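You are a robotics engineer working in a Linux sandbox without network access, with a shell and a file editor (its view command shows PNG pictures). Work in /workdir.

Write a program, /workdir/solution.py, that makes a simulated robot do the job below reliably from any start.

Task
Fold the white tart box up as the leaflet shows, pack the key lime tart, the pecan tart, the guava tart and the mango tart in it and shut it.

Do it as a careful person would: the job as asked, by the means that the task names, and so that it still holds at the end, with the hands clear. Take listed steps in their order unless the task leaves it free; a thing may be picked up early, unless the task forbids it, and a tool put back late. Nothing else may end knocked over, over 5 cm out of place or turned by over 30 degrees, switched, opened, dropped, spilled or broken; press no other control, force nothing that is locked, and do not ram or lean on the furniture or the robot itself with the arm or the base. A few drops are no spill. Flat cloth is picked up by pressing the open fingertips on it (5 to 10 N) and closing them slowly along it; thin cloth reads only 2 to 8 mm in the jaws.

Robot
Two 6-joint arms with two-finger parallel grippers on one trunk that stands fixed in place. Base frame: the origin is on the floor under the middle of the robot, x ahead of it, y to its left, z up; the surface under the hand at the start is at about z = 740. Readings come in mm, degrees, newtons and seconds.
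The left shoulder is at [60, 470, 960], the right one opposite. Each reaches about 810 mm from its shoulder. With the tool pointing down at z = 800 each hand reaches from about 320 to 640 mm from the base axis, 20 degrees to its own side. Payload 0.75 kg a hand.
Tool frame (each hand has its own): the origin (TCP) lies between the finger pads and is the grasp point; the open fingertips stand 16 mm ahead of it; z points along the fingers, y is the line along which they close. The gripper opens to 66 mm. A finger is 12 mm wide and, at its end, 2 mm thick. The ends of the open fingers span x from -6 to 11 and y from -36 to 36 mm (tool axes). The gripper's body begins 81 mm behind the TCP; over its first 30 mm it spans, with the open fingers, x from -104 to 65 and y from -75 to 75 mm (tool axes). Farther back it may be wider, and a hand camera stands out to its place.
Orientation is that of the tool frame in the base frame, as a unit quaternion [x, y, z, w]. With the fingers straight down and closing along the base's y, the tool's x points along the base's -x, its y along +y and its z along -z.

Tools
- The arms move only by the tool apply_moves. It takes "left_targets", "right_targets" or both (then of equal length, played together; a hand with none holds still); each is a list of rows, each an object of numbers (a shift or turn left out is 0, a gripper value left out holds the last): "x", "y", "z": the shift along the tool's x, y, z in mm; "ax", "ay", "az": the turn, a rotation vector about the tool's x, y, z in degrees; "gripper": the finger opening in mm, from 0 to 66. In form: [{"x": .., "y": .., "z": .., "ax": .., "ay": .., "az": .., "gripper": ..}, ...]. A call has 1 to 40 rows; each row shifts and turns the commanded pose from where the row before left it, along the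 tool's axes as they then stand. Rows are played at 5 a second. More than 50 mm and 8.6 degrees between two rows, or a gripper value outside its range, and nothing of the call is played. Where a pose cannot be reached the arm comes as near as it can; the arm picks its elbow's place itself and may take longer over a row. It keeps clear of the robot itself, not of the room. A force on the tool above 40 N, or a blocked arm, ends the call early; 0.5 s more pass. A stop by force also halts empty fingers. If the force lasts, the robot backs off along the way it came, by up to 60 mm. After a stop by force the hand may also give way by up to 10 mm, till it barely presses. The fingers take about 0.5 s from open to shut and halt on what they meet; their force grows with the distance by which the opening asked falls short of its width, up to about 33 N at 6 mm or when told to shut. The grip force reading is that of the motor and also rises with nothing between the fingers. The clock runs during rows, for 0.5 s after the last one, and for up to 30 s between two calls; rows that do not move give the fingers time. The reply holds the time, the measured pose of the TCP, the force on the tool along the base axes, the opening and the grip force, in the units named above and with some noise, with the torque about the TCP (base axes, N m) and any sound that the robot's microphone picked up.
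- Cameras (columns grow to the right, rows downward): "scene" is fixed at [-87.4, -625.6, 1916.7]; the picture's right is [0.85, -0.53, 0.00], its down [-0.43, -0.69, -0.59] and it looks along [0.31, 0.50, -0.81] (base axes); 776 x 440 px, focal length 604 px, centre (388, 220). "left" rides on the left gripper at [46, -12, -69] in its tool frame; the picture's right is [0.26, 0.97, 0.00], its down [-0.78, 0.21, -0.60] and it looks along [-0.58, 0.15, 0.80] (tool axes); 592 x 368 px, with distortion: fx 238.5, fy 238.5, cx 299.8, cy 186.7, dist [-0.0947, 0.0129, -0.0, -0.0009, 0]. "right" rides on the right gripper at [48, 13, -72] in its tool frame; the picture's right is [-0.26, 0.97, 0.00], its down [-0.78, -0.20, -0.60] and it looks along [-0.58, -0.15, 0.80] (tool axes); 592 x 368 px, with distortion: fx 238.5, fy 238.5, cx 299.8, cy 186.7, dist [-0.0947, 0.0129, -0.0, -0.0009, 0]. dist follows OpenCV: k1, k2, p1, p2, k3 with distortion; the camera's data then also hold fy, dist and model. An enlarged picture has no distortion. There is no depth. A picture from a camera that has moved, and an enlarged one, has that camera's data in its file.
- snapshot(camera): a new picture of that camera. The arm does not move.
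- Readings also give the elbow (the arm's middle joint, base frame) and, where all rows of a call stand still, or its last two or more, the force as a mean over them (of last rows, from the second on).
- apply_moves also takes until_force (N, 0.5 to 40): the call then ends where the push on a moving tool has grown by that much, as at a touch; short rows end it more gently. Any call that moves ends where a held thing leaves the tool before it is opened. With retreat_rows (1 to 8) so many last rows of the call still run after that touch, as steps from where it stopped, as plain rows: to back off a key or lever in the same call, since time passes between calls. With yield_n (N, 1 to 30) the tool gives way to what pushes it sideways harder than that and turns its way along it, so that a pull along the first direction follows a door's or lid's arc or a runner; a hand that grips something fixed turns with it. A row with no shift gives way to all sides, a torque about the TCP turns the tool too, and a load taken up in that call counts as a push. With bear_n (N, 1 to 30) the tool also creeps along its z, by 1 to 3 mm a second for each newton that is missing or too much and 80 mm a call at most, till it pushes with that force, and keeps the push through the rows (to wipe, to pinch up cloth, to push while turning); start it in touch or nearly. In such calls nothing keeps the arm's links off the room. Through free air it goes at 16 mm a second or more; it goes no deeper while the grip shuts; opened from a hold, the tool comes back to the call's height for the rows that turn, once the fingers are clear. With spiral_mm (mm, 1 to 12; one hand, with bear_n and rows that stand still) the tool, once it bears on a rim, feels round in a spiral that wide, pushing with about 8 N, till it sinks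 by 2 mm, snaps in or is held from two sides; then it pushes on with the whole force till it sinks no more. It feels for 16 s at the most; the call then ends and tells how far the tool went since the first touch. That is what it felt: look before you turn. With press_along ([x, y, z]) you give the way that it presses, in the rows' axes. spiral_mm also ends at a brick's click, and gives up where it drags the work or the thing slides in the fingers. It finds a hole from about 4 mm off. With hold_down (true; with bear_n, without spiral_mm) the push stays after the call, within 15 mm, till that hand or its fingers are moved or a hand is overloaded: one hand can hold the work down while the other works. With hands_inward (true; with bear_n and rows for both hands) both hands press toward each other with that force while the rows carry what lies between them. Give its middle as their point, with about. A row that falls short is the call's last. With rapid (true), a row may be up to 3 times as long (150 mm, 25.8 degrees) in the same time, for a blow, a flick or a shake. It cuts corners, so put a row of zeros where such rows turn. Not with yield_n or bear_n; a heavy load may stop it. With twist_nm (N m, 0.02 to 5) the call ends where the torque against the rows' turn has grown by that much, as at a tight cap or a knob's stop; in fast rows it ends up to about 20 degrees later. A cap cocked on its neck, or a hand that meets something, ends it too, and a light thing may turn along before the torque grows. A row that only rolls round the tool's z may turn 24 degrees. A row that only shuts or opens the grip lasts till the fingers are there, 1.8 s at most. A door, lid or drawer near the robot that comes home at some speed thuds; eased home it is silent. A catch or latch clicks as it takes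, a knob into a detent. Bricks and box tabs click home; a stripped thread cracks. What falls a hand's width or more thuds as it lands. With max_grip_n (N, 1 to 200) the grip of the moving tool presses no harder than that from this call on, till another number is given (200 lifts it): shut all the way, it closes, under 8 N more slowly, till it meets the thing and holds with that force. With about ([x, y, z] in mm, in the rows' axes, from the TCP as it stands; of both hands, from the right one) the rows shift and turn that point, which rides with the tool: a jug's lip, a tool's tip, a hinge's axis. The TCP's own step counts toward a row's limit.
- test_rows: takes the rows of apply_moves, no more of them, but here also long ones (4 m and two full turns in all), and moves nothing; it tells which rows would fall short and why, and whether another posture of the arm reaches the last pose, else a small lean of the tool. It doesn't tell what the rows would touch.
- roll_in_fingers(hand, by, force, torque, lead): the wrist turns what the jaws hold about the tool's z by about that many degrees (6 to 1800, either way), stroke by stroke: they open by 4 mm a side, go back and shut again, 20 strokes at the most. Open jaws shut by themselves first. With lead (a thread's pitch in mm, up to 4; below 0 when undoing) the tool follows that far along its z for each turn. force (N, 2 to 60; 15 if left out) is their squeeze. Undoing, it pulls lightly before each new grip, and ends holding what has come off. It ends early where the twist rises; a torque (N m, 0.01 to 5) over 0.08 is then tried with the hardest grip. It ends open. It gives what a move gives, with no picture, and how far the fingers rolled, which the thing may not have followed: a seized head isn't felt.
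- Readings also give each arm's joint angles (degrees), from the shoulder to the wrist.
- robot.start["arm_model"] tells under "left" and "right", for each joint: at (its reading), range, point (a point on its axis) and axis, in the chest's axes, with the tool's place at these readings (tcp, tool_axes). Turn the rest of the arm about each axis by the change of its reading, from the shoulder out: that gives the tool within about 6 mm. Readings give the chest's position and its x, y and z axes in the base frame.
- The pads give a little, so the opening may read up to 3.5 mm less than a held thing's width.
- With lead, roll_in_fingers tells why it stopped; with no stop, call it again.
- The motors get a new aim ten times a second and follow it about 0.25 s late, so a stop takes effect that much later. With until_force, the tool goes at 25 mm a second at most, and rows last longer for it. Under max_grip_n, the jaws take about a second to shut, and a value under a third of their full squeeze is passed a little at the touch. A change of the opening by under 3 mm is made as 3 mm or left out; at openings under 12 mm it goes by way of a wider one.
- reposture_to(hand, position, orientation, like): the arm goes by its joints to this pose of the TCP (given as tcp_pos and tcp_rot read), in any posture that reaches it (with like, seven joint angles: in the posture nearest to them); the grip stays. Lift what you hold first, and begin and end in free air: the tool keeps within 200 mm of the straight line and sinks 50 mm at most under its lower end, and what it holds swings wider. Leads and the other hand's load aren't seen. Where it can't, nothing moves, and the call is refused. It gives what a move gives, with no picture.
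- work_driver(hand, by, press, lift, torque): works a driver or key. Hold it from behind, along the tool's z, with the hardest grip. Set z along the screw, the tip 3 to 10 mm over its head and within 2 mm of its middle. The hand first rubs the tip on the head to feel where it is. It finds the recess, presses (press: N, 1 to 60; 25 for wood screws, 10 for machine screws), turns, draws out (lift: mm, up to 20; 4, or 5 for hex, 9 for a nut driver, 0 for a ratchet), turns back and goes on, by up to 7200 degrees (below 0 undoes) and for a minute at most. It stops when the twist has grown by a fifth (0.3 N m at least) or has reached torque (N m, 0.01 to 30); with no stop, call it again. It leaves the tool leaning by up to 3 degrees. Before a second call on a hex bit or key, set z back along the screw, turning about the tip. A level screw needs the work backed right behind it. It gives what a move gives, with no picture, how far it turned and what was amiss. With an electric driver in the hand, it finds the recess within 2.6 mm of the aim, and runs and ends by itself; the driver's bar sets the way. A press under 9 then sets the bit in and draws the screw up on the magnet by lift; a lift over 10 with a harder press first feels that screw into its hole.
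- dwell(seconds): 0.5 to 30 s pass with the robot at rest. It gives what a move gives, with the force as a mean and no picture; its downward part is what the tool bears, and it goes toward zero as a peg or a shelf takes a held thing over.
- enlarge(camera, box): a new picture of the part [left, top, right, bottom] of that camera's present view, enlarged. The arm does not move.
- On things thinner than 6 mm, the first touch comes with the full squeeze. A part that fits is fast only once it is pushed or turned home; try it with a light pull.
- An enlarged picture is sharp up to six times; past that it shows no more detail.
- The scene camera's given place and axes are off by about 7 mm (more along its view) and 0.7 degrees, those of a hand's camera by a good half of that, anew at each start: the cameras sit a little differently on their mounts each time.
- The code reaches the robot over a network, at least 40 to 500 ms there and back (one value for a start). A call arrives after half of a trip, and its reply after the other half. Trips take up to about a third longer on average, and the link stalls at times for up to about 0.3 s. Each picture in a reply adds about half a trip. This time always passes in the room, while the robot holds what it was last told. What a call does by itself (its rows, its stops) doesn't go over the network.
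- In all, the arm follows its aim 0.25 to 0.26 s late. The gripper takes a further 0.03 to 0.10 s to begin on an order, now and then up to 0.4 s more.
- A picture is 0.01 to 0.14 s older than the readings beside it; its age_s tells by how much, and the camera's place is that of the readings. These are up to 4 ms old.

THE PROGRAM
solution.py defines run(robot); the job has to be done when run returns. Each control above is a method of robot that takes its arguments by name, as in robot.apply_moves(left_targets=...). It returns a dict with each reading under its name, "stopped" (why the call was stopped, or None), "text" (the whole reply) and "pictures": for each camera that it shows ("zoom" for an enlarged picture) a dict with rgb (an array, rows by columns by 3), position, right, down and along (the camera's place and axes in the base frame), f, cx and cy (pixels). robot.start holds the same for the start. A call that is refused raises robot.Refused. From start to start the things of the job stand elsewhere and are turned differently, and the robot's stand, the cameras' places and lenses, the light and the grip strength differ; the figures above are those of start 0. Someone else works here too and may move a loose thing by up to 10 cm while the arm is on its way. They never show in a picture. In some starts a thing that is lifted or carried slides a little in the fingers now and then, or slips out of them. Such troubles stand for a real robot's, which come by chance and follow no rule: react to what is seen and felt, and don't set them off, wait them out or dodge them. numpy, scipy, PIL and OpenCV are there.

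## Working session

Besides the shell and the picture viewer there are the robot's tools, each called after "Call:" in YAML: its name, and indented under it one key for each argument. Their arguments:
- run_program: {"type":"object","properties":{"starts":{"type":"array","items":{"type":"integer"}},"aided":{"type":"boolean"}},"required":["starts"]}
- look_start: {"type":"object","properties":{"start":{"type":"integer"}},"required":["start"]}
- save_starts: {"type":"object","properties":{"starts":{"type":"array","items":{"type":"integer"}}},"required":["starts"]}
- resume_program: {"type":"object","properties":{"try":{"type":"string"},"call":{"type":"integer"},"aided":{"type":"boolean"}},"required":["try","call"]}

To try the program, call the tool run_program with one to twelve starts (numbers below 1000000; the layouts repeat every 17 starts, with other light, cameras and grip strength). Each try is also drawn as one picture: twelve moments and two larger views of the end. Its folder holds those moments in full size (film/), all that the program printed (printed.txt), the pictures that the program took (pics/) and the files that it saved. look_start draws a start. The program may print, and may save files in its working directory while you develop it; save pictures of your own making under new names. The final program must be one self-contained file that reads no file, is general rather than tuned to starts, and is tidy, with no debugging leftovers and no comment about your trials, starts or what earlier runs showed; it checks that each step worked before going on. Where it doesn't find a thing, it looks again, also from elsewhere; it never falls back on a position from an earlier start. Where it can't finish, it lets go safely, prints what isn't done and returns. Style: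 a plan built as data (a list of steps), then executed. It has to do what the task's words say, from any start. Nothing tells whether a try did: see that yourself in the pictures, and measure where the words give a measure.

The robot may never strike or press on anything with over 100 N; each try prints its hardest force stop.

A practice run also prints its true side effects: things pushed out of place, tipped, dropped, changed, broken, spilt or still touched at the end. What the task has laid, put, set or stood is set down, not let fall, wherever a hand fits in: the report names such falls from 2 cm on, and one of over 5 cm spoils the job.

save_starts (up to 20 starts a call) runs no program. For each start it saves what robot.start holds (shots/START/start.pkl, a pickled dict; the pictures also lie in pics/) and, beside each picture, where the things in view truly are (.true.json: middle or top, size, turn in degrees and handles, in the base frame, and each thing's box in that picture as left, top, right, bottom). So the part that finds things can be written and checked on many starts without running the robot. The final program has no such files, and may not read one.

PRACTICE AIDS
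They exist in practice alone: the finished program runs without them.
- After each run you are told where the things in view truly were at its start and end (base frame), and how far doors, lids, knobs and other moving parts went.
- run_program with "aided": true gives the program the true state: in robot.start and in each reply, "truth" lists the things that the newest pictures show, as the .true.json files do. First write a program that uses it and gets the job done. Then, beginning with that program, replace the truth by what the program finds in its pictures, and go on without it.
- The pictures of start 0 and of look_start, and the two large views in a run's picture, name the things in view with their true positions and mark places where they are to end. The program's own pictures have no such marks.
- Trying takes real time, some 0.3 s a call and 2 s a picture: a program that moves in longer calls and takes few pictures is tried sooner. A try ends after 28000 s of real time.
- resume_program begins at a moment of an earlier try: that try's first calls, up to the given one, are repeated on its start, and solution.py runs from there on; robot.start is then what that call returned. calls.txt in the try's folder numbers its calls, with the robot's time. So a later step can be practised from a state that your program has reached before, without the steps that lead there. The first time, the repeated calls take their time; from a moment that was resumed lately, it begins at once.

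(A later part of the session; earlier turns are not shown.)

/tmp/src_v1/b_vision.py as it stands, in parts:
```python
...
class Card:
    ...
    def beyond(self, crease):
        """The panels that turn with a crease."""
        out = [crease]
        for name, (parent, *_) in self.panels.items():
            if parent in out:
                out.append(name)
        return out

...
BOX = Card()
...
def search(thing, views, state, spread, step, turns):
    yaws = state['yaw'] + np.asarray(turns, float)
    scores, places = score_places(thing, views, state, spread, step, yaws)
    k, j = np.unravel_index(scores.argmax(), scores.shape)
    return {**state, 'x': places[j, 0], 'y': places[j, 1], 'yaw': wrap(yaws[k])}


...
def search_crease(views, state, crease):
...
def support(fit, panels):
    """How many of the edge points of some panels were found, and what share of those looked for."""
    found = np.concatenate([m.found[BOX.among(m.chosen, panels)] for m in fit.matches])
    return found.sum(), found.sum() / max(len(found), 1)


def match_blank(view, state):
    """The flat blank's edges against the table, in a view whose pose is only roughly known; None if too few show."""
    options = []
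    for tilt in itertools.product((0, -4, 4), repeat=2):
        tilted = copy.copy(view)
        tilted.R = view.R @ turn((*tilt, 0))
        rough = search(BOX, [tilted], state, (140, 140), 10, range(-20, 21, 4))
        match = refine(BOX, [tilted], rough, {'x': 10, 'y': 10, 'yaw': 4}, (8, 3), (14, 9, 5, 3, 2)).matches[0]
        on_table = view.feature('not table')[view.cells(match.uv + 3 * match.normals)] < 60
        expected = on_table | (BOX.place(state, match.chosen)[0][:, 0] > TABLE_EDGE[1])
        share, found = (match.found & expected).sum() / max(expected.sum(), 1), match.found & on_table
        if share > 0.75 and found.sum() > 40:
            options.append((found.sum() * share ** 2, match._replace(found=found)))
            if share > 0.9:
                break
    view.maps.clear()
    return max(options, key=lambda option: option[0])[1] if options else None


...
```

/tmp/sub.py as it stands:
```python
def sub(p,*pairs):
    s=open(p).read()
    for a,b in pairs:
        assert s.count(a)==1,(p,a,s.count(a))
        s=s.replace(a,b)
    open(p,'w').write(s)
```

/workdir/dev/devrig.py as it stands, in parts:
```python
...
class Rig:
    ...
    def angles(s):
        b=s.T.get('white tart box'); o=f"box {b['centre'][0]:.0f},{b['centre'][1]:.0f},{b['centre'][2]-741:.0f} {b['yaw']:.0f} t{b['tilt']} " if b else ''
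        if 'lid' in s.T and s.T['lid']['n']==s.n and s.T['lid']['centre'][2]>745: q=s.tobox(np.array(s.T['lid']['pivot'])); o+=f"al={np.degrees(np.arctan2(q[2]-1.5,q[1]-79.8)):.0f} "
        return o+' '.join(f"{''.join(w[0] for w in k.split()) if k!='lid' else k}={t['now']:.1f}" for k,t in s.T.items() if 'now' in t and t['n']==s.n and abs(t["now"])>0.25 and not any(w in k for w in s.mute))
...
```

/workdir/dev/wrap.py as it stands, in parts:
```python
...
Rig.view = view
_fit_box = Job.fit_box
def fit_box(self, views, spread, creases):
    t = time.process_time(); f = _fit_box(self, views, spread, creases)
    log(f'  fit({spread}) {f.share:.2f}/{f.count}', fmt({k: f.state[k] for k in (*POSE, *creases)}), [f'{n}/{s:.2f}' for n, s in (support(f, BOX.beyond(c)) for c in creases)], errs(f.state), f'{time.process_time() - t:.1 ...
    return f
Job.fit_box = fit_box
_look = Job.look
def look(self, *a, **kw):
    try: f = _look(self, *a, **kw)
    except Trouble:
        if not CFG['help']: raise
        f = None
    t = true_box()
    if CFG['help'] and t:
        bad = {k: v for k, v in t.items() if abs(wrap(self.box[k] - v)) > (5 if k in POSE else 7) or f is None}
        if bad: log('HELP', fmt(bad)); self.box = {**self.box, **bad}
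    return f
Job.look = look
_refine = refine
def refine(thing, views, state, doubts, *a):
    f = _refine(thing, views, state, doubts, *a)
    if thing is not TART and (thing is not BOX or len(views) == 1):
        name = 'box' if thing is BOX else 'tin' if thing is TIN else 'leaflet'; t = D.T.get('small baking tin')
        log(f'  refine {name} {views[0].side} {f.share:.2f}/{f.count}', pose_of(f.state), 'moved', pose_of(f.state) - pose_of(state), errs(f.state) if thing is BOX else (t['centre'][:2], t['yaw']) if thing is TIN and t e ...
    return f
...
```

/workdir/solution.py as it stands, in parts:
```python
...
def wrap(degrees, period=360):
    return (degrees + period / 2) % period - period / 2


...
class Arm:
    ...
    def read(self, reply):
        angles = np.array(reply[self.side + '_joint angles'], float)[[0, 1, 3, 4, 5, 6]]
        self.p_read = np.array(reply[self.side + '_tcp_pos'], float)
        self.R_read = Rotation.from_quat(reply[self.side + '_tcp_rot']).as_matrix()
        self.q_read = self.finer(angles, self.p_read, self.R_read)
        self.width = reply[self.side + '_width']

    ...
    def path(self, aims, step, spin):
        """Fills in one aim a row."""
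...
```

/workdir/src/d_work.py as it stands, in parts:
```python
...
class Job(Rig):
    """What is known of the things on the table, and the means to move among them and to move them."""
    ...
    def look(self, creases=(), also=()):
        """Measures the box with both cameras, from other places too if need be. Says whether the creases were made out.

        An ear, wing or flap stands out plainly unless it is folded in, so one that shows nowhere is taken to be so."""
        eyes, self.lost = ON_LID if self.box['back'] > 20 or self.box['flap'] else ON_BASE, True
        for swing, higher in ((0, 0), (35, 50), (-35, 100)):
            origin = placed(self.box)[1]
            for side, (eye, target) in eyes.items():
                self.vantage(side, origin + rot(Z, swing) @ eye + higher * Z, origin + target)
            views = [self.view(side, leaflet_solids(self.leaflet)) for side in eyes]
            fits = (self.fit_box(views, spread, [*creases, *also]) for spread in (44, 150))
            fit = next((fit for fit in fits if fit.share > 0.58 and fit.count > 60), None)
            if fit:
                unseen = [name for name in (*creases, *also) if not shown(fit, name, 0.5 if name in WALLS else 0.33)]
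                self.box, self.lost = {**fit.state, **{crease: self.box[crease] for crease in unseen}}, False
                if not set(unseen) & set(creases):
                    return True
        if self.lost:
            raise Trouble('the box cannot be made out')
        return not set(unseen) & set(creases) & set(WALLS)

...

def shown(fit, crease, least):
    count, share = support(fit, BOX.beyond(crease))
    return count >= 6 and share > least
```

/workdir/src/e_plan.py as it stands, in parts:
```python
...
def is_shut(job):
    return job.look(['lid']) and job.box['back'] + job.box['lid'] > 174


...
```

```bash
cd /workdir; cp -r src /tmp/src_v2; cat > /tmp/e1.py <<'E'
import sys; sys.path.insert(0,'/tmp')
from sub import sub
sub('/workdir/src/d_work.py',
('''    def fit_box(self, views, spread, creases):
        """Fits the box near its last known state; if some creases aren't plainly as thought, tries all their angles."""
        def fitted(state):
            doubts = {name: 3 for name in BOX.names[1:] if state[name] or name in creases}
            return refine(BOX, views, state, {'x': 5, 'y': 5, 'yaw': 2, **doubts})
        state = self.box
        if spread > 50:
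            state = search(BOX, views, state, (spread, spread), 10, range(-36, 37, 4))
        fit = fitted(search(BOX, views, state, (min(spread, 50),) * 2, 4, range(-8, 9, 2)))
        if 'lid' in creases or not all(shown(fit, crease, 0.6) for crease in creases):
            state = fit.state
            for crease in creases:
                state = search_crease(views, state, crease)
            fit = max(fit, fitted(state), key=lambda option: option.count * option.share)
        return fit

    def look(self, creases=(), also=()):
''','''    def look(self, creases=(), also=(), hoped=()):
'''),
('''fits = (self.fit_box(views, spread, [*creases, *also]) for spread in (44, 150))''',
 '''fits = (fit_box(views, {**self.box, **dict(hoped)}, spread, [*creases, *also]) for spread in (44, 150))'''),
('''def shown(fit, crease, least):
    count, share = support(fit, BOX.beyond(crease))
    return count >= 6 and share > least
''','''@@'''))
s=open('/workdir/src/d_work.py').read().replace('\n\n@@',''); open('/workdir/src/d_work.py','w').write(s)
sub('/workdir/src/b_vision.py',
('''def match_blank(view, state):''','''def shown(fit, crease, least):
    count, share = support(fit, BOX.beyond(crease))
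    return count >= 6 and share > least


def fit_box(views, state, spread, creases):
    """Fits the box near a state; if some creases aren't plainly as it has them, tries all their angles."""
    def fitted(state):
        doubts = {name: 3 for name in BOX.names[1:] if state[name] or name in creases}
        return refine(BOX, views, state, {'x': 5, 'y': 5, 'yaw': 2, **doubts})
    if spread > 50:
        state = search(BOX, views, state, (spread, spread), 10, range(-36, 37, 4))
    fit = fitted(search(BOX, views, state, (min(spread, 50),) * 2, 4, range(-8, 9, 2)))
    if 'lid' in creases or not all(shown(fit, crease, 0.6) for crease in creases):
        state = fit.state
        for crease in creases:
            state = search_crease(views, state, crease)
        fit = max(fit, fitted(state), key=lambda option: option.count * option.share)
    return fit


def match_blank(view, state):'''))
sub('/workdir/src/e_plan.py',
('''    return job.look(['lid']) and job.box['back'] + job.box['lid'] > 174''',
 '''    return job.look(['lid'], hoped={'back': 88, 'lid': 91, 'flap': 88}) and job.box['back'] + job.box['lid'] > 174'''))
sub('/workdir/dev/wrap.py',
('''_fit_box = Job.fit_box
def fit_box(self, views, spread, creases):
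    t = time.process_time(); f = _fit_box(self, views, spread, creases)''','''_fit_box = fit_box
def fit_box(views, state, spread, creases):
    t = time.process_time(); f = _fit_box(views, state, spread, creases)'''),
('''Job.fit_box = fit_box
''',''))
E
python3 /tmp/e1.py; diff -r /tmp/src_v2 src | head -90; tail -5 src/d_work.py; awk 'length>120' src/*.py; dev/mk.sh; python3 -m pyflakes solution.py 2>&1 | head
```

```text
diff -r /tmp/src_v2/b_vision.py src/b_vision.py
369a370,390
> def shown(fit, crease, least):
>     count, share = support(fit, BOX.beyond(crease))
>     return count >= 6 and share > least
> 
> 
> def fit_box(views, state, spread, creases):
>     """Fits the box near a state; if some creases aren't plainly as it has them, tries all their angles."""
>     def fitted(state):
>         doubts = {name: 3 for name in BOX.names[1:] if state[name] or name in creases}
>         return refine(BOX, views, state, {'x': 5, 'y': 5, 'yaw': 2, **doubts})
>     if spread > 50:
>         state = search(BOX, views, state, (spread, spread), 10, range(-36, 37, 4))
>     fit = fitted(search(BOX, views, state, (min(spread, 50),) * 2, 4, range(-8, 9, 2)))
>     if 'lid' in creases or not all(shown(fit, crease, 0.6) for crease in creases):
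>         state = fit.state
>         for crease in creases:
>             state = search_crease(views, state, crease)
>         fit = max(fit, fitted(state), key=lambda option: option.count * option.share)
>     return fit
> 
> 
diff -r /tmp/src_v2/d_work.py src/d_work.py
169,185c169
<     def fit_box(self, views, spread, creases):
<         """Fits the box near its last known state; if some creases aren't plainly as thought, tries all their angles."""
<         def fitted(state):
<             doubts = {name: 3 for name in BOX.names[1:] if state[name] or name in creases}
<             return refine(BOX, views, state, {'x': 5, 'y': 5, 'yaw': 2, **doubts})
<         state = self.box
<         if spread > 50:
<             state = search(BOX, views, state, (spread, spread), 10, range(-36, 37, 4))
<         fit = fitted(search(BOX, views, state, (min(spread, 50),) * 2, 4, range(-8, 9, 2)))
<         if 'lid' in creases or not all(shown(fit, crease, 0.6) for crease in creases):
<             state = fit.state
<             for crease in creases:
<                 state = search_crease(views, state, crease)
<             fit = max(fit, fitted(state), key=lambda option: option.count * option.share)
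<         return fit
< 
<     def look(self, creases=(), also=()):
---
>     def look(self, creases=(), also=(), hoped=()):
195c179
<             fits = (self.fit_box(views, spread, [*creases, *also]) for spread in (44, 150))
---
>             fits = (fit_box(views, {**self.box, **dict(hoped)}, spread, [*creases, *also]) for spread in (44, 150))
313,317d296
< 
< 
< def shown(fit, crease, least):
<     count, share = support(fit, BOX.beyond(crease))
<     return count >= 6 and share > least
diff -r /tmp/src_v2/e_plan.py src/e_plan.py
397c397
<     return job.look(['lid']) and job.box['back'] + job.box['lid'] > 174
---
>     return job.look(['lid'], hoped={'back': 88, 'lid': 91, 'flap': 88}) and job.box['back'] + job.box['lid'] > 174
            for aim in aims:
                q = self.arms[side].joints(aim, q)
        except Unreachable:
            return False
        return True
built
python3.13: No module named pyflakes
```

Call:
run_program:
  starts: [400,401,402,403,404,405,406,407,408,409,410,411]

```text
start 400: the program ran to its end; ended at 1145 s after 507 calls; force stops 0; side effects: none; picture: runs/092_start400/film.png
truly, at the start (base frame, mm): white tart box middle [428.0, 91.0, 741.0], turned 15.0 degrees; key lime tart middle [439.0, -383.0, 754.0], turned 30.0 degrees; white tart box inside top [428.0, 93.0, 743.0], turned 15.0 degrees; pecan tart middle [510.0, -343.0, 754.0], turned 55.0 degrees; guava tart middle [398.0, -312.0, 754.0], turned 80.0 degrees; mango tart middle [469.0, -271.0, 754.0], turned 105.0 degrees; white tart box left front ear middle [342.0, -43.0, 741.0], turned to -0.0 degrees (shut 90.0, open 0.0); white tart box left side middle [314.0, 61.0, 741.0], turned to 0.0 degrees (shut 90.0, open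 0.0); small baking tin middle [454.0, -327.0, 744.0], turned 30.0 degrees; white tart box front wall middle [456.0, -13.0, 741.0], turned to -0.0 degrees (shut 90.0, open 0.0); white tart box left back ear middle [286.0, 165.0, 741.0], turned to 0.0 degrees (shut 90.0, open 0.0); white tart box wall top middle [464.0, -42.0, 741.0], turned to -0.0 degrees (shut 90.0, open 0.0); white tart box inner wall middle [471.0, -70.0, 741.0], turned to -0.0 degrees (shut 90.0, open 0.0); white tart box back wall middle [400.0, 196.0, 741.0], turned to -0.0 degrees (shut 90.0, open 0.0); white tart box left lid wing middle [269.0, 271.0, 741.0], turned to 0.0 degrees (shut 90.0, open 0.0); white tart box right front ear middle [570.0, 18.0, 741.0], turned to -0.0 degrees (shut 90.0, open 0.0)
truly, at the end (base frame, mm): white tart box inside top [345.0, 11.0, 743.0], turned -10.0 degrees; small baking tin middle [454.0, -327.0, 744.0], turned 30.0 degrees; white tart box wall top middle [331.0, -68.0, 794.0], turned to 93.9 degrees (shut 90.0, open 0.0); white tart box back wall middle [360.0, 91.0, 768.0], turned to 87.6 degrees (shut 90.0, open 0.0); white tart box front wall middle [331.0, -71.0, 768.0], turned to 89.5 degrees (shut 90.0, open 0.0); white tart box lid flap middle [333.0, -60.0, 773.0], turned to 87.6 degrees (shut 90.0, open 0.0); white tart box inner wall middle [332.0, -64.0, 768.0], turned to 85.3 degrees (shut 90.0, open 0.0); white tart box lid middle [346.0, 16.0, 795.0], turned to 92.0 degrees (shut 90.0, open 0.0)
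truly, parts that move: white tart box left front ear turns from 90 (shut) to 0 (open) degrees: -0 at the start, -73.4 to 152.9 on the way, 89.6 at the end; white tart box left side turns from 90 (shut) to 0 (open) degrees: 0 at the start, 0 to 159.5 on the way, 89.9 at the end; white tart box front wall turns from 90 (shut) to 0 (open) degrees: -0 at the start, -0.7 to 90.5 on the way, 89.5 at the end; white tart box left back ear turns from 90 (shut) to 0 (open) degrees: 0 at the start, -73.4 to 152.9 on the way, 89.5 at the end; white tart box wall top turns from 90 (shut) to 0 (open) degrees: -0 at the start, -0.1 to 98.1 on the way, 93.9 at the end; white tart box inner wall turns from 90 (shut) to 0 (open) degrees: -0 at the start, -0 to 111 on the way, 85.3 at the end; white tart box back wall turns from 90 (shut) to 0 (open) degrees: -0 at the start, -0.7 to 90.5 on the way, 87.6 at the end; white tart box left lid wing turns from 90 (shut) to 0 (open) degrees: 0 at the start, 0 to 161.8 on the way, 95.3 at the end
The box is folded, packed and shut.

start 401: the program ran to its end; ended at 1312 s after 527 calls; force stops 0; side effects: none; picture: runs/092_start401/film.png
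truly, at the start (base frame, mm): white tart box middle [302.0, 130.0, 741.0], turned -21.0 degrees; key lime tart middle [499.0, -329.0, 754.0], turned 97.0 degrees; white tart box inside top [303.0, 132.0, 743.0], turned -21.0 degrees; pecan tart middle [488.0, -247.0, 754.0], turned 122.0 degrees; guava tart middle [417.0, -339.0, 754.0], turned 147.0 degrees; mango tart middle [407.0, -258.0, 754.0], turned 172.0 degrees; white tart box right front ear middle [374.0, -12.0, 741.0], turned to -0.0 degrees (shut 90.0, open 0.0); white tart box right side middle [412.0, 88.0, 741.0], turned to 0.0 degrees (shut 90.0, open 0.0); white tart box front wall middle [263.0, 29.0, 741.0], turned to -0.0 degrees (shut 90.0, open 0.0); white tart box wall top middle [253.0, 1.0, 741.0], turned to -0.0 degrees (shut 90.0, open 0.0); white tart box inner wall middle [242.0, -26.0, 741.0], turned to -0.0 degrees (shut 90.0, open 0.0); white tart box right back ear middle [451.0, 189.0, 741.0], turned to 0.0 degrees (shut 90.0, open 0.0); white tart box back wall middle [341.0, 232.0, 741.0], turned to -0.0 degrees (shut 90.0, open 0.0); white tart box left side middle [192.0, 173.0, 741.0], turned to 0.0 degrees (shut 90.0, open 0.0); small baking tin middle [453.0, -293.0, 744.0], turned 97.0 degrees; white tart box left back ear middle [231.0, 273.0, 741.0], turned to 0.0 degrees (shut 90.0, open 0.0)
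truly, at the end (base frame, mm): white tart box inside top [352.0, 20.0, 743.0], turned -7.0 degrees; small baking tin middle [453.0, -293.0, 744.0], turned 97.0 degrees; white tart box back wall middle [362.0, 101.0, 768.0], turned to 87.6 degrees (shut 90.0, open 0.0); white tart box wall top middle [342.0, -59.0, 794.0], turned to 94.0 degrees (shut 90.0, open 0.0); white tart box front wall middle [342.0, -62.0, 768.0], turned to 89.5 degrees (shut 90.0, open 0.0); white tart box lid flap middle [343.0, -51.0, 774.0], turned to 87.7 degrees (shut 90.0, open 0.0); white tart box inner wall middle [343.0, -55.0, 768.0], turned to 85.2 degrees (shut 90.0, open 0.0); white tart box lid middle [353.0, 26.0, 795.0], turned to 91.9 degrees (shut 90.0, open 0.0)
truly, parts that move: white tart box right front ear turns from 90 (shut) to 0 (open) degrees: -0 at the start, -73.7 to 148.1 on the way, 89.6 at the end; white tart box right side turns from 90 (shut) to 0 (open) degrees: 0 at the start, 0 to 159.6 on the way, 89.9 at the end; white tart box front wall turns from 90 (shut) to 0 (open) degrees: -0 at the start, -1.9 to 90.5 on the way, 89.5 at the end; white tart box wall top turns from 90 (shut) to 0 (open) degrees: -0 at the start, -0.1 to 98.1 on the way, 94 at the end; white tart box inner wall turns from 90 (shut) to 0 (open) degrees: -0 at the start, -0 to 111.2 on the way, 85.2 at the end; white tart box right back ear turns from 90 (shut) to 0 (open) degrees: 0 at the start, -69 to 153.7 on the way, 89.5 at the end; white tart box back wall turns from 90 (shut) to 0 (open) degrees: -0 at the start, -1 to 90.5 on the way, 87.6 at the end; white tart box left side turns from 90 (shut) to 0 (open) degrees: 0 at the start, 0 to 159.8 on the way, 89.9 at the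 end
The box is folded, packed and shut.

start 402: the program ran to its end; ended at 1324 s after 580 calls; force stops 0; side effects: none; picture: runs/092_start402/film.png
truly, at the start (base frame, mm): white tart box middle [301.0, 155.0, 741.0], turned -10.0 degrees; key lime tart middle [408.0, -141.0, 754.0], turned -62.0 degrees; white tart box inside top [302.0, 157.0, 743.0], turned -10.0 degrees; pecan tart middle [447.0, -213.0, 754.0], turned -37.0 degrees; guava tart middle [481.0, -102.0, 754.0], turned -12.0 degrees; mango tart middle [519.0, -175.0, 754.0], turned 13.0 degrees; white tart box front wall middle [282.0, 49.0, 741.0], turned to -0.0 degrees (shut 90.0, open 0.0); white tart box right side middle [418.0, 134.0, 741.0], turned to 0.0 degrees (shut 90.0, open 0.0); white tart box right front ear middle [398.0, 28.0, 741.0], turned to -0.0 degrees (shut 90.0, open 0.0); white tart box wall top middle [276.0, 19.0, 741.0], turned to -0.0 degrees (shut 90.0, open 0.0); white tart box inner wall middle [271.0, -10.0, 741.0], turned to -0.0 degrees (shut 90.0, open 0.0); white tart box back wall middle [321.0, 262.0, 741.0], turned to -0.0 degrees (shut 90.0, open 0.0); white tart box left side middle [185.0, 176.0, 741.0], turned to 0.0 degrees (shut 90.0, open 0.0); white tart box left front ear middle [166.0, 71.0, 741.0], turned to -0.0 degrees (shut 90.0, open 0.0); white tart box right back ear middle [437.0, 240.0, 741.0], turned to 0.0 degrees (shut 90.0, open 0.0); small baking tin middle [464.0, -158.0, 744.0], turned -62.0 degrees
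truly, at the end (base frame, mm): white tart box inside top [348.0, 42.0, 743.0], turned -10.0 degrees; white tart box back wall middle [361.0, 122.0, 768.0], turned to 87.6 degrees (shut 90.0, open 0.0); tart box leaflet middle [609.0, 199.0, 873.0], turned -102.0 degrees; small baking tin middle [464.0, -158.0, 744.0], turned -62.0 degrees; white tart box lid middle [349.0, 47.0, 795.0], turned to 92.0 degrees (shut 90.0, open 0.0); white tart box wall top middle [334.0, -37.0, 794.0], turned to 93.8 degrees (shut 90.0, open 0.0); white tart box left lid wing middle [264.0, 58.0, 775.0], turned to 95.0 degrees (shut 90.0, open 0.0); white tart box left side middle [257.0, 56.0, 768.0], turned to 89.9 degrees (shut 90.0, open 0.0); white tart box front wall middle [334.0, -40.0, 768.0], turned to 89.5 degrees (shut 90.0, open 0.0)
truly, parts that move: white tart box front wall turns from 90 (shut) to 0 (open) degrees: -0 at the start, -2.2 to 90.5 on the way, 89.5 at the end; white tart box right side turns from 90 (shut) to 0 (open) degrees: 0 at the start, 0 to 159.8 on the way, 90.1 at the end; white tart box right front ear turns from 90 (shut) to 0 (open) degrees: -0 at the start, -74.6 to 151.5 on the way, 89.6 at the end; white tart box wall top turns from 90 (shut) to 0 (open) degrees: -0 at the start, -0.1 to 97.8 on the way, 93.8 at the end; white tart box inner wall turns from 90 (shut) to 0 (open) degrees: -0 at the start, -0 to 111.3 on the way, 85.4 at the end; white tart box back wall turns from 90 (shut) to 0 (open) degrees: -0 at the start, -0.6 to 90.5 on the way, 87.6 at the end; white tart box left side turns from 90 (shut) to 0 (open) degrees: 0 at the start, 0 to 159.8 on the way, 89.9 at the end; white tart box left front ear turns from 90 (shut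) to 0 (open) degrees: -0 at the start, -74.5 to 153.7 on the way, 89.6 at the end
The box is folded, packed and shut.

start 403: the program ran to its end; ended at 1100 s after 514 calls; force stops 0; side effects: none; picture: runs/092_start403/film.png
truly, at the start (base frame, mm): white tart box middle [319.0, 135.0, 741.0], turned 11.0 degrees; key lime tart middle [531.0, -278.0, 754.0], turned 31.0 degrees; white tart box inside top [319.0, 137.0, 743.0], turned 11.0 degrees; pecan tart middle [602.0, -236.0, 754.0], turned 56.0 degrees; guava tart middle [490.0, -207.0, 754.0], turned 81.0 degrees; mango tart middle [560.0, -165.0, 754.0], turned 106.0 degrees; white tart box front wall middle [339.0, 29.0, 741.0], turned to -0.0 degrees (shut 90.0, open 0.0); white tart box wall top middle [344.0, -1.0, 741.0], turned to -0.0 degrees (shut 90.0, open 0.0); white tart box right side middle [435.0, 157.0, 741.0], turned to 0.0 degrees (shut 90.0, open 0.0); white tart box inner wall middle [350.0, -30.0, 741.0], turned to -0.0 degrees (shut 90.0, open 0.0); white tart box right front ear middle [455.0, 51.0, 741.0], turned to -0.0 degrees (shut 90.0, open 0.0); white tart box left side middle [203.0, 113.0, 741.0], turned to 0.0 degrees (shut 90.0, open 0.0); white tart box left front ear middle [223.0, 8.0, 741.0], turned to -0.0 degrees (shut 90.0, open 0.0); white tart box back wall middle [299.0, 241.0, 741.0], turned to -0.0 degrees (shut 90.0, open 0.0); white tart box right back ear middle [415.0, 262.0, 741.0], turned to 0.0 degrees (shut 90.0, open 0.0); white tart box left back ear middle [183.0, 219.0, 741.0], turned to 0.0 degrees (shut 90.0, open 0.0)
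truly, at the end (base frame, mm): white tart box inside top [350.0, 8.0, 743.0], turned -11.0 degrees; white tart box wall top middle [334.0, -71.0, 794.0], turned to 93.4 degrees (shut 90.0, open 0.0); white tart box back wall middle [365.0, 87.0, 768.0], turned to 87.6 degrees (shut 90.0, open 0.0); small baking tin middle [546.0, -222.0, 744.0], turned 31.0 degrees; white tart box front wall middle [334.0, -74.0, 768.0], turned to 89.5 degrees (shut 90.0, open 0.0); white tart box lid flap middle [336.0, -63.0, 774.0], turned to 87.7 degrees (shut 90.0, open 0.0); white tart box inner wall middle [335.0, -67.0, 768.0], turned to 85.8 degrees (shut 90.0, open 0.0)
truly, parts that move: white tart box front wall turns from 90 (shut) to 0 (open) degrees: -0 at the start, -0.7 to 90.5 on the way, 89.5 at the end; white tart box wall top turns from 90 (shut) to 0 (open) degrees: -0 at the start, -0.1 to 98.4 on the way, 93.4 at the end; white tart box right side turns from 90 (shut) to 0 (open) degrees: 0 at the start, 0 to 159.6 on the way, 90 at the end; white tart box inner wall turns from 90 (shut) to 0 (open) degrees: -0 at the start, -0 to 111.5 on the way, 85.8 at the end; white tart box right front ear turns from 90 (shut) to 0 (open) degrees: -0 at the start, -73.8 to 151.2 on the way, 89.6 at the end; white tart box left side turns from 90 (shut) to 0 (open) degrees: 0 at the start, 0 to 159.2 on the way, 89.9 at the end; white tart box left front ear turns from 90 (shut) to 0 (open) degrees: -0 at the start, -72.5 to 153.2 on the way, 89.6 at the end; white tart box back wall turns from 90 (shut) to 0 (open) degrees: -0 at the start, -0.7 to 90.5 on the way, 87.6 at the end
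The box is folded, packed and shut.

start 404: the program ran to its end; ended at 1383 s after 567 calls; force stops 0; side effects: none; picture: runs/092_start404/film.png
truly, at the start (base frame, mm): white tart box middle [410.0, 72.0, 741.0], turned -7.0 degrees; key lime tart middle [544.0, -239.0, 754.0], turned 113.0 degrees; white tart box inside top [410.0, 74.0, 743.0], turned -7.0 degrees; pecan tart middle [511.0, -164.0, 754.0], turned 138.0 degrees; guava tart middle [469.0, -272.0, 754.0], turned 163.0 degrees; mango tart middle [436.0, -196.0, 754.0], turned -172.0 degrees; white tart box left side middle [292.0, 87.0, 741.0], turned to 0.0 degrees (shut 90.0, open 0.0); white tart box left front ear middle [279.0, -20.0, 741.0], turned to -0.0 degrees (shut 90.0, open 0.0); small baking tin middle [490.0, -218.0, 744.0], turned 113.0 degrees; white tart box inner wall middle [389.0, -94.0, 741.0], turned to -0.0 degrees (shut 90.0, open 0.0); white tart box front wall middle [396.0, -35.0, 741.0], turned to -0.0 degrees (shut 90.0, open 0.0); white tart box wall top middle [392.0, -65.0, 741.0], turned to -0.0 degrees (shut 90.0, open 0.0); white tart box left back ear middle [306.0, 194.0, 741.0], turned to 0.0 degrees (shut 90.0, open 0.0); white tart box back wall middle [423.0, 180.0, 741.0], turned to -0.0 degrees (shut 90.0, open 0.0); white tart box right side middle [527.0, 57.0, 741.0], turned to 0.0 degrees (shut 90.0, open 0.0); white tart box right front ear middle [513.0, -49.0, 741.0], turned to -0.0 degrees (shut 90.0, open 0.0)
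truly, at the end (base frame, mm): white tart box inside top [355.0, 13.0, 743.0], turned -10.0 degrees; small baking tin middle [490.0, -218.0, 744.0], turned 113.0 degrees; white tart box back wall middle [369.0, 93.0, 768.0], turned to 87.6 degrees (shut 90.0, open 0.0); white tart box wall top middle [342.0, -66.0, 794.0], turned to 94.0 degrees (shut 90.0, open 0.0); white tart box front wall middle [342.0, -69.0, 768.0], turned to 89.5 degrees (shut 90.0, open 0.0); white tart box lid flap middle [343.0, -58.0, 773.0], turned to 87.5 degrees (shut 90.0, open 0.0); white tart box inner wall middle [343.0, -62.0, 768.0], turned to 85.2 degrees (shut 90.0, open 0.0); white tart box lid middle [356.0, 19.0, 795.0], turned to 92.1 degrees (shut 90.0, open 0.0)
truly, parts that move: white tart box left side turns from 90 (shut) to 0 (open) degrees: 0 at the start, 0 to 160.2 on the way, 90 at the end; white tart box left front ear turns from 90 (shut) to 0 (open) degrees: -0 at the start, -75.8 to 153.7 on the way, 89.6 at the end; white tart box inner wall turns from 90 (shut) to 0 (open) degrees: -0 at the start, -0 to 111.2 on the way, 85.2 at the end; white tart box front wall turns from 90 (shut) to 0 (open) degrees: -0 at the start, -2.7 to 90.5 on the way, 89.5 at the end; white tart box wall top turns from 90 (shut) to 0 (open) degrees: -0 at the start, -0.1 to 98.3 on the way, 94 at the end; white tart box left back ear turns from 90 (shut) to 0 (open) degrees: 0 at the start, -75.7 to 152.7 on the way, 89.5 at the end; white tart box back wall turns from 90 (shut) to 0 (open) degrees: -0 at the start, -1.1 to 90.5 on the way, 87.6 at the end; white tart box right side turns from 90 (shut) to 0 (open) degrees: 0 at the start, 0 to 159.6 on the way, 90 at the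 end
pack the mango tart: the tart seems to have moved
The box is folded, packed and shut.

start 405: the program ran to its end; ended at 1383 s after 593 calls; force stops 0; side effects: none; picture: runs/092_start405/film.png
truly, at the start (base frame, mm): white tart box middle [502.0, 264.0, 741.0], turned 3.0 degrees; key lime tart middle [340.0, 20.0, 754.0], turned -111.0 degrees; white tart box inside top [502.0, 266.0, 743.0], turned 3.0 degrees; pecan tart middle [310.0, -57.0, 754.0], turned -86.0 degrees; guava tart middle [416.0, -10.0, 754.0], turned -61.0 degrees; mango tart middle [387.0, -86.0, 754.0], turned -36.0 degrees; small baking tin middle [363.0, -33.0, 744.0], turned -111.0 degrees; white tart box left side middle [384.0, 257.0, 741.0], turned to 0.0 degrees (shut 90.0, open 0.0); white tart box left front ear middle [391.0, 150.0, 741.0], turned to -0.0 degrees (shut 90.0, open 0.0); white tart box left back ear middle [379.0, 365.0, 741.0], turned to 0.0 degrees (shut 90.0, open 0.0); white tart box front wall middle [509.0, 156.0, 741.0], turned to -0.0 degrees (shut 90.0, open 0.0); white tart box wall top middle [510.0, 126.0, 741.0], turned to -0.0 degrees (shut 90.0, open 0.0); white tart box back wall middle [496.0, 372.0, 741.0], turned to -0.0 degrees (shut 90.0, open 0.0); white tart box inner wall middle [512.0, 97.0, 741.0], turned to -0.0 degrees (shut 90.0, open 0.0); white tart box left lid wing middle [383.0, 472.0, 741.0], turned to 0.0 degrees (shut 90.0, open 0.0); white tart box right side middle [620.0, 271.0, 741.0], turned to 0.0 degrees (shut 90.0, open 0.0)
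truly, at the end (base frame, mm): white tart box back wall middle [382.0, 250.0, 768.0], turned to 87.6 degrees (shut 90.0, open 0.0); white tart box lid middle [373.0, 175.0, 795.0], turned to 92.2 degrees (shut 90.0, open 0.0); white tart box left lid wing middle [289.0, 182.0, 774.0], turned to 97.3 degrees (shut 90.0, open 0.0); white tart box left side middle [281.0, 179.0, 768.0], turned to 90.0 degrees (shut 90.0, open 0.0); white tart box right side middle [463.0, 157.0, 768.0], turned to 90.0 degrees (shut 90.0, open 0.0); white tart box wall top middle [362.0, 90.0, 794.0], turned to 93.3 degrees (shut 90.0, open 0.0); white tart box inner wall middle [363.0, 94.0, 768.0], turned to 85.9 degrees (shut 90.0, open 0.0); white tart box front wall middle [362.0, 87.0, 768.0], turned to 89.5 degrees (shut 90.0, open 0.0)
truly, parts that move: white tart box left side turns from 90 (shut) to 0 (open) degrees: 0 at the start, 0 to 160.5 on the way, 90 at the end; white tart box left front ear turns from 90 (shut) to 0 (open) degrees: -0 at the start, -76.8 to 153.1 on the way, 89.6 at the end; white tart box left back ear turns from 90 (shut) to 0 (open) degrees: 0 at the start, -76.8 to 153 on the way, 89.5 at the end; white tart box front wall turns from 90 (shut) to 0 (open) degrees: -0 at the start, -2.4 to 90.5 on the way, 89.5 at the end; white tart box wall top turns from 90 (shut) to 0 (open) degrees: -0 at the start, -0.1 to 98.2 on the way, 93.3 at the end; white tart box back wall turns from 90 (shut) to 0 (open) degrees: -0 at the start, -0.8 to 90.5 on the way, 87.6 at the end; white tart box inner wall turns from 90 (shut) to 0 (open) degrees: -0 at the start, -0 to 110 on the way, 85.9 at the end; white tart box left lid wing turns from 90 (shut) to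 0 (open) degrees: 0 at the start, 0 to 164.7 on the way, 97.3 at the end
The box is folded, packed and shut.

start 406: the program ran to its end; ended at 1278 s after 593 calls; force stops 0; side effects: none; picture: runs/092_start406/film.png
truly, at the start (base frame, mm): white tart box middle [333.0, 292.0, 741.0], turned -155.0 degrees; key lime tart middle [408.0, -203.0, 754.0], turned 126.0 degrees; white tart box inside top [333.0, 290.0, 743.0], turned -155.0 degrees; pecan tart middle [360.0, -136.0, 754.0], turned 151.0 degrees; guava tart middle [342.0, -251.0, 754.0], turned 176.0 degrees; mango tart middle [294.0, -184.0, 754.0], turned -159.0 degrees; white tart box right lid wing middle [325.0, 52.0, 741.0], turned to 0.0 degrees (shut 90.0, open 0.0); white tart box right back ear middle [270.0, 145.0, 741.0], turned to 0.0 degrees (shut 90.0, open 0.0); white tart box lid middle [421.0, 100.0, 741.0], turned to 0.0 degrees (shut 90.0, open 0.0); white tart box back wall middle [378.0, 194.0, 741.0], turned to -0.0 degrees (shut 90.0, open 0.0); small baking tin middle [351.0, -193.0, 744.0], turned 126.0 degrees; white tart box lid flap middle [462.0, 11.0, 741.0], turned to 0.0 degrees (shut 90.0, open 0.0); white tart box right side middle [225.0, 243.0, 741.0], turned to 0.0 degrees (shut 90.0, open 0.0); white tart box left lid wing middle [520.0, 142.0, 741.0], turned to 0.0 degrees (shut 90.0, open 0.0); white tart box left back ear middle [485.0, 244.0, 741.0], turned to 0.0 degrees (shut 90.0, open 0.0); white tart box left side middle [440.0, 341.0, 741.0], turned to 0.0 degrees (shut 90.0, open 0.0)
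truly, at the end (base frame, mm): white tart box inside top [351.0, 33.0, 743.0], turned -11.0 degrees; small baking tin middle [355.0, -194.0, 744.0], turned 126.0 degrees; tart box leaflet middle [626.0, 359.0, 873.0], turned -73.0 degrees; white tart box back wall middle [366.0, 113.0, 768.0], turned to 87.6 degrees (shut 90.0, open 0.0); white tart box wall top middle [337.0, -45.0, 794.0], turned to 94.0 degrees (shut 90.0, open 0.0); white tart box lid middle [352.0, 39.0, 794.0], turned to 92.4 degrees (shut 90.0, open 0.0); white tart box left lid wing middle [268.0, 51.0, 774.0], turned to 94.2 degrees (shut 90.0, open 0.0); white tart box front wall middle [336.0, -49.0, 768.0], turned to 89.5 degrees (shut 90.0, open 0.0); white tart box left side middle [261.0, 48.0, 768.0], turned to 89.9 degrees (shut 90.0, open 0.0); white tart box inner wall middle [337.0, -42.0, 768.0], turned to 85.2 degrees (shut 90.0, open 0.0); white tart box lid flap middle [338.0, -37.0, 772.0], turned to 87.3 degrees (shut 90.0, open 0.0)
truly, parts that move: white tart box right lid wing turns from 90 (shut) to 0 (open) degrees: 0 at the start, 0 to 159.3 on the way, 92.5 at the end; white tart box right back ear turns from 90 (shut) to 0 (open) degrees: 0 at the start, -69.3 to 153.7 on the way, 89.5 at the end; white tart box lid turns from 90 (shut) to 0 (open) degrees: 0 at the start, -1.9 to 92.4 on the way, 92.4 at the end; white tart box back wall turns from 90 (shut) to 0 (open) degrees: -0 at the start, -1.1 to 90.5 on the way, 87.6 at the end; white tart box lid flap turns from 90 (shut) to 0 (open) degrees: 0 at the start, -22 to 98.7 on the way, 87.3 at the end; white tart box right side turns from 90 (shut) to 0 (open) degrees: 0 at the start, 0 to 159.7 on the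 way, 90 at the end; white tart box left lid wing turns from 90 (shut) to 0 (open) degrees: 0 at the start, 0 to 161.9 on the way, 94.2 at the end; white tart box left back ear turns from 90 (shut) to 0 (open) degrees: 0 at the start, -73.9 to 153 on the way, 89.5 at the end
The box is folded, packed and shut.

start 407: the program ran to its end; ended at 1220 s after 566 calls; force stops 0; side effects: none; picture: runs/092_start407/film.png
truly, at the start (base frame, mm): white tart box middle [417.0, 365.0, 741.0], turned 17.0 degrees; key lime tart middle [372.0, -65.0, 754.0], turned -61.0 degrees; white tart box inside top [416.0, 367.0, 743.0], turned 17.0 degrees; pecan tart middle [411.0, -137.0, 754.0], turned -36.0 degrees; guava tart middle [444.0, -26.0, 754.0], turned -11.0 degrees; mango tart middle [483.0, -98.0, 754.0], turned 14.0 degrees; white tart box left front ear middle [335.0, 228.0, 741.0], turned to -0.0 degrees (shut 90.0, open 0.0); white tart box front wall middle [448.0, 262.0, 741.0], turned to -0.0 degrees (shut 90.0, open 0.0); white tart box left side middle [303.0, 331.0, 741.0], turned to 0.0 degrees (shut 90.0, open 0.0); white tart box wall top middle [457.0, 233.0, 741.0], turned to -0.0 degrees (shut 90.0, open 0.0); white tart box inner wall middle [465.0, 205.0, 741.0], turned to -0.0 degrees (shut 90.0, open 0.0); small baking tin middle [427.0, -82.0, 744.0], turned -61.0 degrees; white tart box left back ear middle [272.0, 434.0, 741.0], turned to 0.0 degrees (shut 90.0, open 0.0); white tart box right front ear middle [561.0, 297.0, 741.0], turned to -0.0 degrees (shut 90.0, open 0.0); white tart box back wall middle [385.0, 469.0, 741.0], turned to -0.0 degrees (shut 90.0, open 0.0); white tart box right side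 middle [530.0, 400.0, 741.0], turned to 0.0 degrees (shut 90.0, open 0.0)
truly, at the end (base frame, mm): white tart box back wall middle [377.0, 221.0, 768.0], turned to 87.6 degrees (shut 90.0, open 0.0); white tart box lid middle [365.0, 146.0, 794.0], turned to 92.5 degrees (shut 90.0, open 0.0); white tart box left lid wing middle [280.0, 157.0, 774.0], turned to 93.7 degrees (shut 90.0, open 0.0); white tart box left side middle [273.0, 154.0, 768.0], turned to 90.0 degrees (shut 90.0, open 0.0); white tart box right side middle [454.0, 124.0, 768.0], turned to 89.9 degrees (shut 90.0, open 0.0); white tart box wall top middle [351.0, 62.0, 794.0], turned to 94.0 degrees (shut 90.0, open 0.0); white tart box inner wall middle [352.0, 65.0, 768.0], turned to 85.2 degrees (shut 90.0, open 0.0); white tart box front wall middle [350.0, 58.0, 768.0], turned to 89.5 degrees (shut 90.0, open 0.0); small baking tin middle [428.0, -83.0, 744.0], turned -62.0 degrees
truly, parts that move: white tart box left front ear turns from 90 (shut) to 0 (open) degrees: -0 at the start, -74.9 to 152.7 on the way, 89.6 at the end; white tart box front wall turns from 90 (shut) to 0 (open) degrees: -0 at the start, -2.2 to 90.5 on the way, 89.5 at the end; white tart box left side turns from 90 (shut) to 0 (open) degrees: 0 at the start, 0 to 159.9 on the way, 90 at the end; white tart box wall top turns from 90 (shut) to 0 (open) degrees: -0 at the start, -0.1 to 97.5 on the way, 94 at the end; white tart box inner wall turns from 90 (shut) to 0 (open) degrees: -0 at the start, -0 to 109.8 on the way, 85.2 at the end; white tart box left back ear turns from 90 (shut) to 0 (open) degrees: 0 at the start, -74.9 to 152.8 on the way, 89.5 at the end; white tart box right front ear turns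 from 90 (shut) to 0 (open) degrees: -0 at the start, -72.3 to 147.4 on the way, 89.6 at the end; white tart box back wall turns from 90 (shut) to 0 (open) degrees: -0 at the start, -1.2 to 90.5 on the way, 87.6 at the end
The box is folded, packed and shut.

start 408: the program ran to its end; ended at 1172 s after 559 calls; force stops 1, the hardest at 40 N; side effects: none; picture: runs/092_start408/film.png
truly, at the start (base frame, mm): white tart box middle [299.0, 94.0, 741.0], turned -17.0 degrees; key lime tart middle [305.0, -349.0, 754.0], turned 12.0 degrees; white tart box inside top [300.0, 95.0, 743.0], turned -17.0 degrees; pecan tart middle [385.0, -333.0, 754.0], turned 37.0 degrees; guava tart middle [288.0, -269.0, 754.0], turned 62.0 degrees; mango tart middle [369.0, -252.0, 754.0], turned 87.0 degrees; small baking tin middle [337.0, -301.0, 744.0], turned 12.0 degrees; white tart box front wall middle [268.0, -10.0, 741.0], turned to -0.0 degrees (shut 90.0, open 0.0); white tart box wall top middle [260.0, -39.0, 741.0], turned to -0.0 degrees (shut 90.0, open 0.0); white tart box inner wall middle [251.0, -67.0, 741.0], turned to -0.0 degrees (shut 90.0, open 0.0); white tart box right front ear middle [382.0, -43.0, 741.0], turned to -0.0 degrees (shut 90.0, open 0.0); white tart box right side middle [413.0, 60.0, 741.0], turned to 0.0 degrees (shut 90.0, open 0.0); white tart box left side middle [186.0, 128.0, 741.0], turned to -0.0 degrees (shut 90.0, open 0.0); white tart box back wall middle [330.0, 198.0, 741.0], turned to -0.0 degrees (shut 90.0, open 0.0); white tart box right back ear middle [443.0, 163.0, 741.0], turned to 0.0 degrees (shut 90.0, open 0.0); white tart box left back ear middle [217.0, 231.0, 741.0], turned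 to 0.0 degrees (shut 90.0, open 0.0)
truly, at the end (base frame, mm): white tart box inside top [347.0, 7.0, 743.0], turned -8.0 degrees; small baking tin middle [336.0, -301.0, 744.0], turned 11.0 degrees; white tart box back wall middle [359.0, 87.0, 768.0], turned to 87.6 degrees (shut 90.0, open 0.0); white tart box wall top middle [336.0, -72.0, 794.0], turned to 93.8 degrees (shut 90.0, open 0.0); white tart box front wall middle [335.0, -76.0, 768.0], turned to 89.5 degrees (shut 90.0, open 0.0); white tart box lid flap middle [337.0, -64.0, 773.0], turned to 87.6 degrees (shut 90.0, open 0.0); white tart box inner wall middle [336.0, -68.0, 768.0], turned to 85.4 degrees (shut 90.0, open 0.0); white tart box lid middle [348.0, 13.0, 795.0], turned to 92.1 degrees (shut 90.0, open 0.0)
truly, parts that move: white tart box front wall turns from 90 (shut) to 0 (open) degrees: -0 at the start, -0.9 to 90.5 on the way, 89.5 at the end; white tart box wall top turns from 90 (shut) to 0 (open) degrees: -0 at the start, -0.1 to 98.5 on the way, 93.8 at the end; white tart box inner wall turns from 90 (shut) to 0 (open) degrees: -0 at the start, -0 to 112.5 on the way, 85.4 at the end; white tart box right front ear turns from 90 (shut) to 0 (open) degrees: -0 at the start, -74.5 to 150.3 on the way, 89.6 at the end; white tart box right side turns from 90 (shut) to 0 (open) degrees: 0 at the start, 0 to 159.8 on the way, 90 at the end; white tart box left side turns from 90 (shut) to 0 (open) degrees: -0 at the start, -0 to 159.1 on the way, 90.1 at the end; white tart box back wall turns from 90 (shut) to 0 (open) degrees: -0 at the start, -1.4 to 90.5 on the way, 87.6 at the end; white tart box right back ear turns from 90 (shut) to 0 (open) degrees: 0 at the start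, -69.9 to 151.9 on the way, 89.5 at the end
roll the inner wall over: stopped in row 20 (left hand): the force on the tool passed its limit at 40 N (the readings are from after the stop); the commanded pose is now the measured one
The box is folded, packed and shut.

start 409: the program ran to its end; ended at 1104 s after 520 calls; force stops 0; side effects: none; picture: runs/092_start409/film.png
truly, at the start (base frame, mm): white tart box middle [334.0, 127.0, 741.0], turned -12.0 degrees; key lime tart middle [432.0, -169.0, 754.0], turned -94.0 degrees; white tart box inside top [334.0, 129.0, 743.0], turned -12.0 degrees; pecan tart middle [426.0, -251.0, 754.0], turned -69.0 degrees; guava tart middle [513.0, -175.0, 754.0], turned -44.0 degrees; mango tart middle [508.0, -256.0, 754.0], turned -19.0 degrees; white tart box front wall middle [312.0, 21.0, 741.0], turned to -0.0 degrees (shut 90.0, open 0.0); white tart box wall top middle [306.0, -8.0, 741.0], turned to -0.0 degrees (shut 90.0, open 0.0); white tart box right front ear middle [428.0, -2.0, 741.0], turned to -0.0 degrees (shut 90.0, open 0.0); white tart box inner wall middle [300.0, -37.0, 741.0], turned to -0.0 degrees (shut 90.0, open 0.0); white tart box right side middle [450.0, 104.0, 741.0], turned to 0.0 degrees (shut 90.0, open 0.0); small baking tin middle [470.0, -213.0, 744.0], turned -94.0 degrees; white tart box left front ear middle [197.0, 45.0, 741.0], turned to -0.0 degrees (shut 90.0, open 0.0); white tart box left side middle [218.0, 151.0, 741.0], turned to -0.0 degrees (shut 90.0, open 0.0); white tart box back wall middle [355.0, 233.0, 741.0], turned to -0.0 degrees (shut 90.0, open 0.0); white tart box right back ear middle [471.0, 209.0, 741.0], turned to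 0.0 degrees (shut 90.0, open 0.0)
truly, at the end (base frame, mm): white tart box inside top [346.0, 19.0, 743.0], turned -10.0 degrees; small baking tin middle [470.0, -213.0, 744.0], turned -94.0 degrees; white tart box back wall middle [359.0, 99.0, 768.0], turned to 87.6 degrees (shut 90.0, open 0.0); white tart box wall top middle [332.0, -60.0, 794.0], turned to 93.9 degrees (shut 90.0, open 0.0); white tart box front wall middle [331.0, -63.0, 768.0], turned to 89.5 degrees (shut 90.0, open 0.0); white tart box lid flap middle [333.0, -51.0, 774.0], turned to 87.8 degrees (shut 90.0, open 0.0); white tart box inner wall middle [333.0, -56.0, 768.0], turned to 85.3 degrees (shut 90.0, open 0.0); white tart box lid middle [346.0, 25.0, 795.0], turned to 91.9 degrees (shut 90.0, open 0.0)
truly, parts that move: white tart box front wall turns from 90 (shut) to 0 (open) degrees: -0 at the start, -0.7 to 90.6 on the way, 89.5 at the end; white tart box wall top turns from 90 (shut) to 0 (open) degrees: -0 at the start, -0.1 to 98.2 on the way, 93.9 at the end; white tart box right front ear turns from 90 (shut) to 0 (open) degrees: -0 at the start, -73.6 to 150.9 on the way, 89.6 at the end; white tart box inner wall turns from 90 (shut) to 0 (open) degrees: -0 at the start, -0 to 110.7 on the way, 85.3 at the end; white tart box right side turns from 90 (shut) to 0 (open) degrees: 0 at the start, 0 to 159.5 on the way, 89.9 at the end; white tart box left front ear turns from 90 (shut) to 0 (open) degrees: -0 at the start, -71.7 to 153 on the way, 89.6 at the end; white tart box left side turns from 90 (shut) to 0 (open) degrees: -0 at the start, -0 to 158.9 on the way, 89.9 at the end; white tart box back wall turns from 90 (shut) to 0 (open) degrees: -0 at the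 start, -0.2 to 90.5 on the way, 87.6 at the end
The box is folded, packed and shut.

start 410: the program ran to its end; ended at 1151 s after 509 calls; force stops 0; side effects: none; picture: runs/092_start410/film.png
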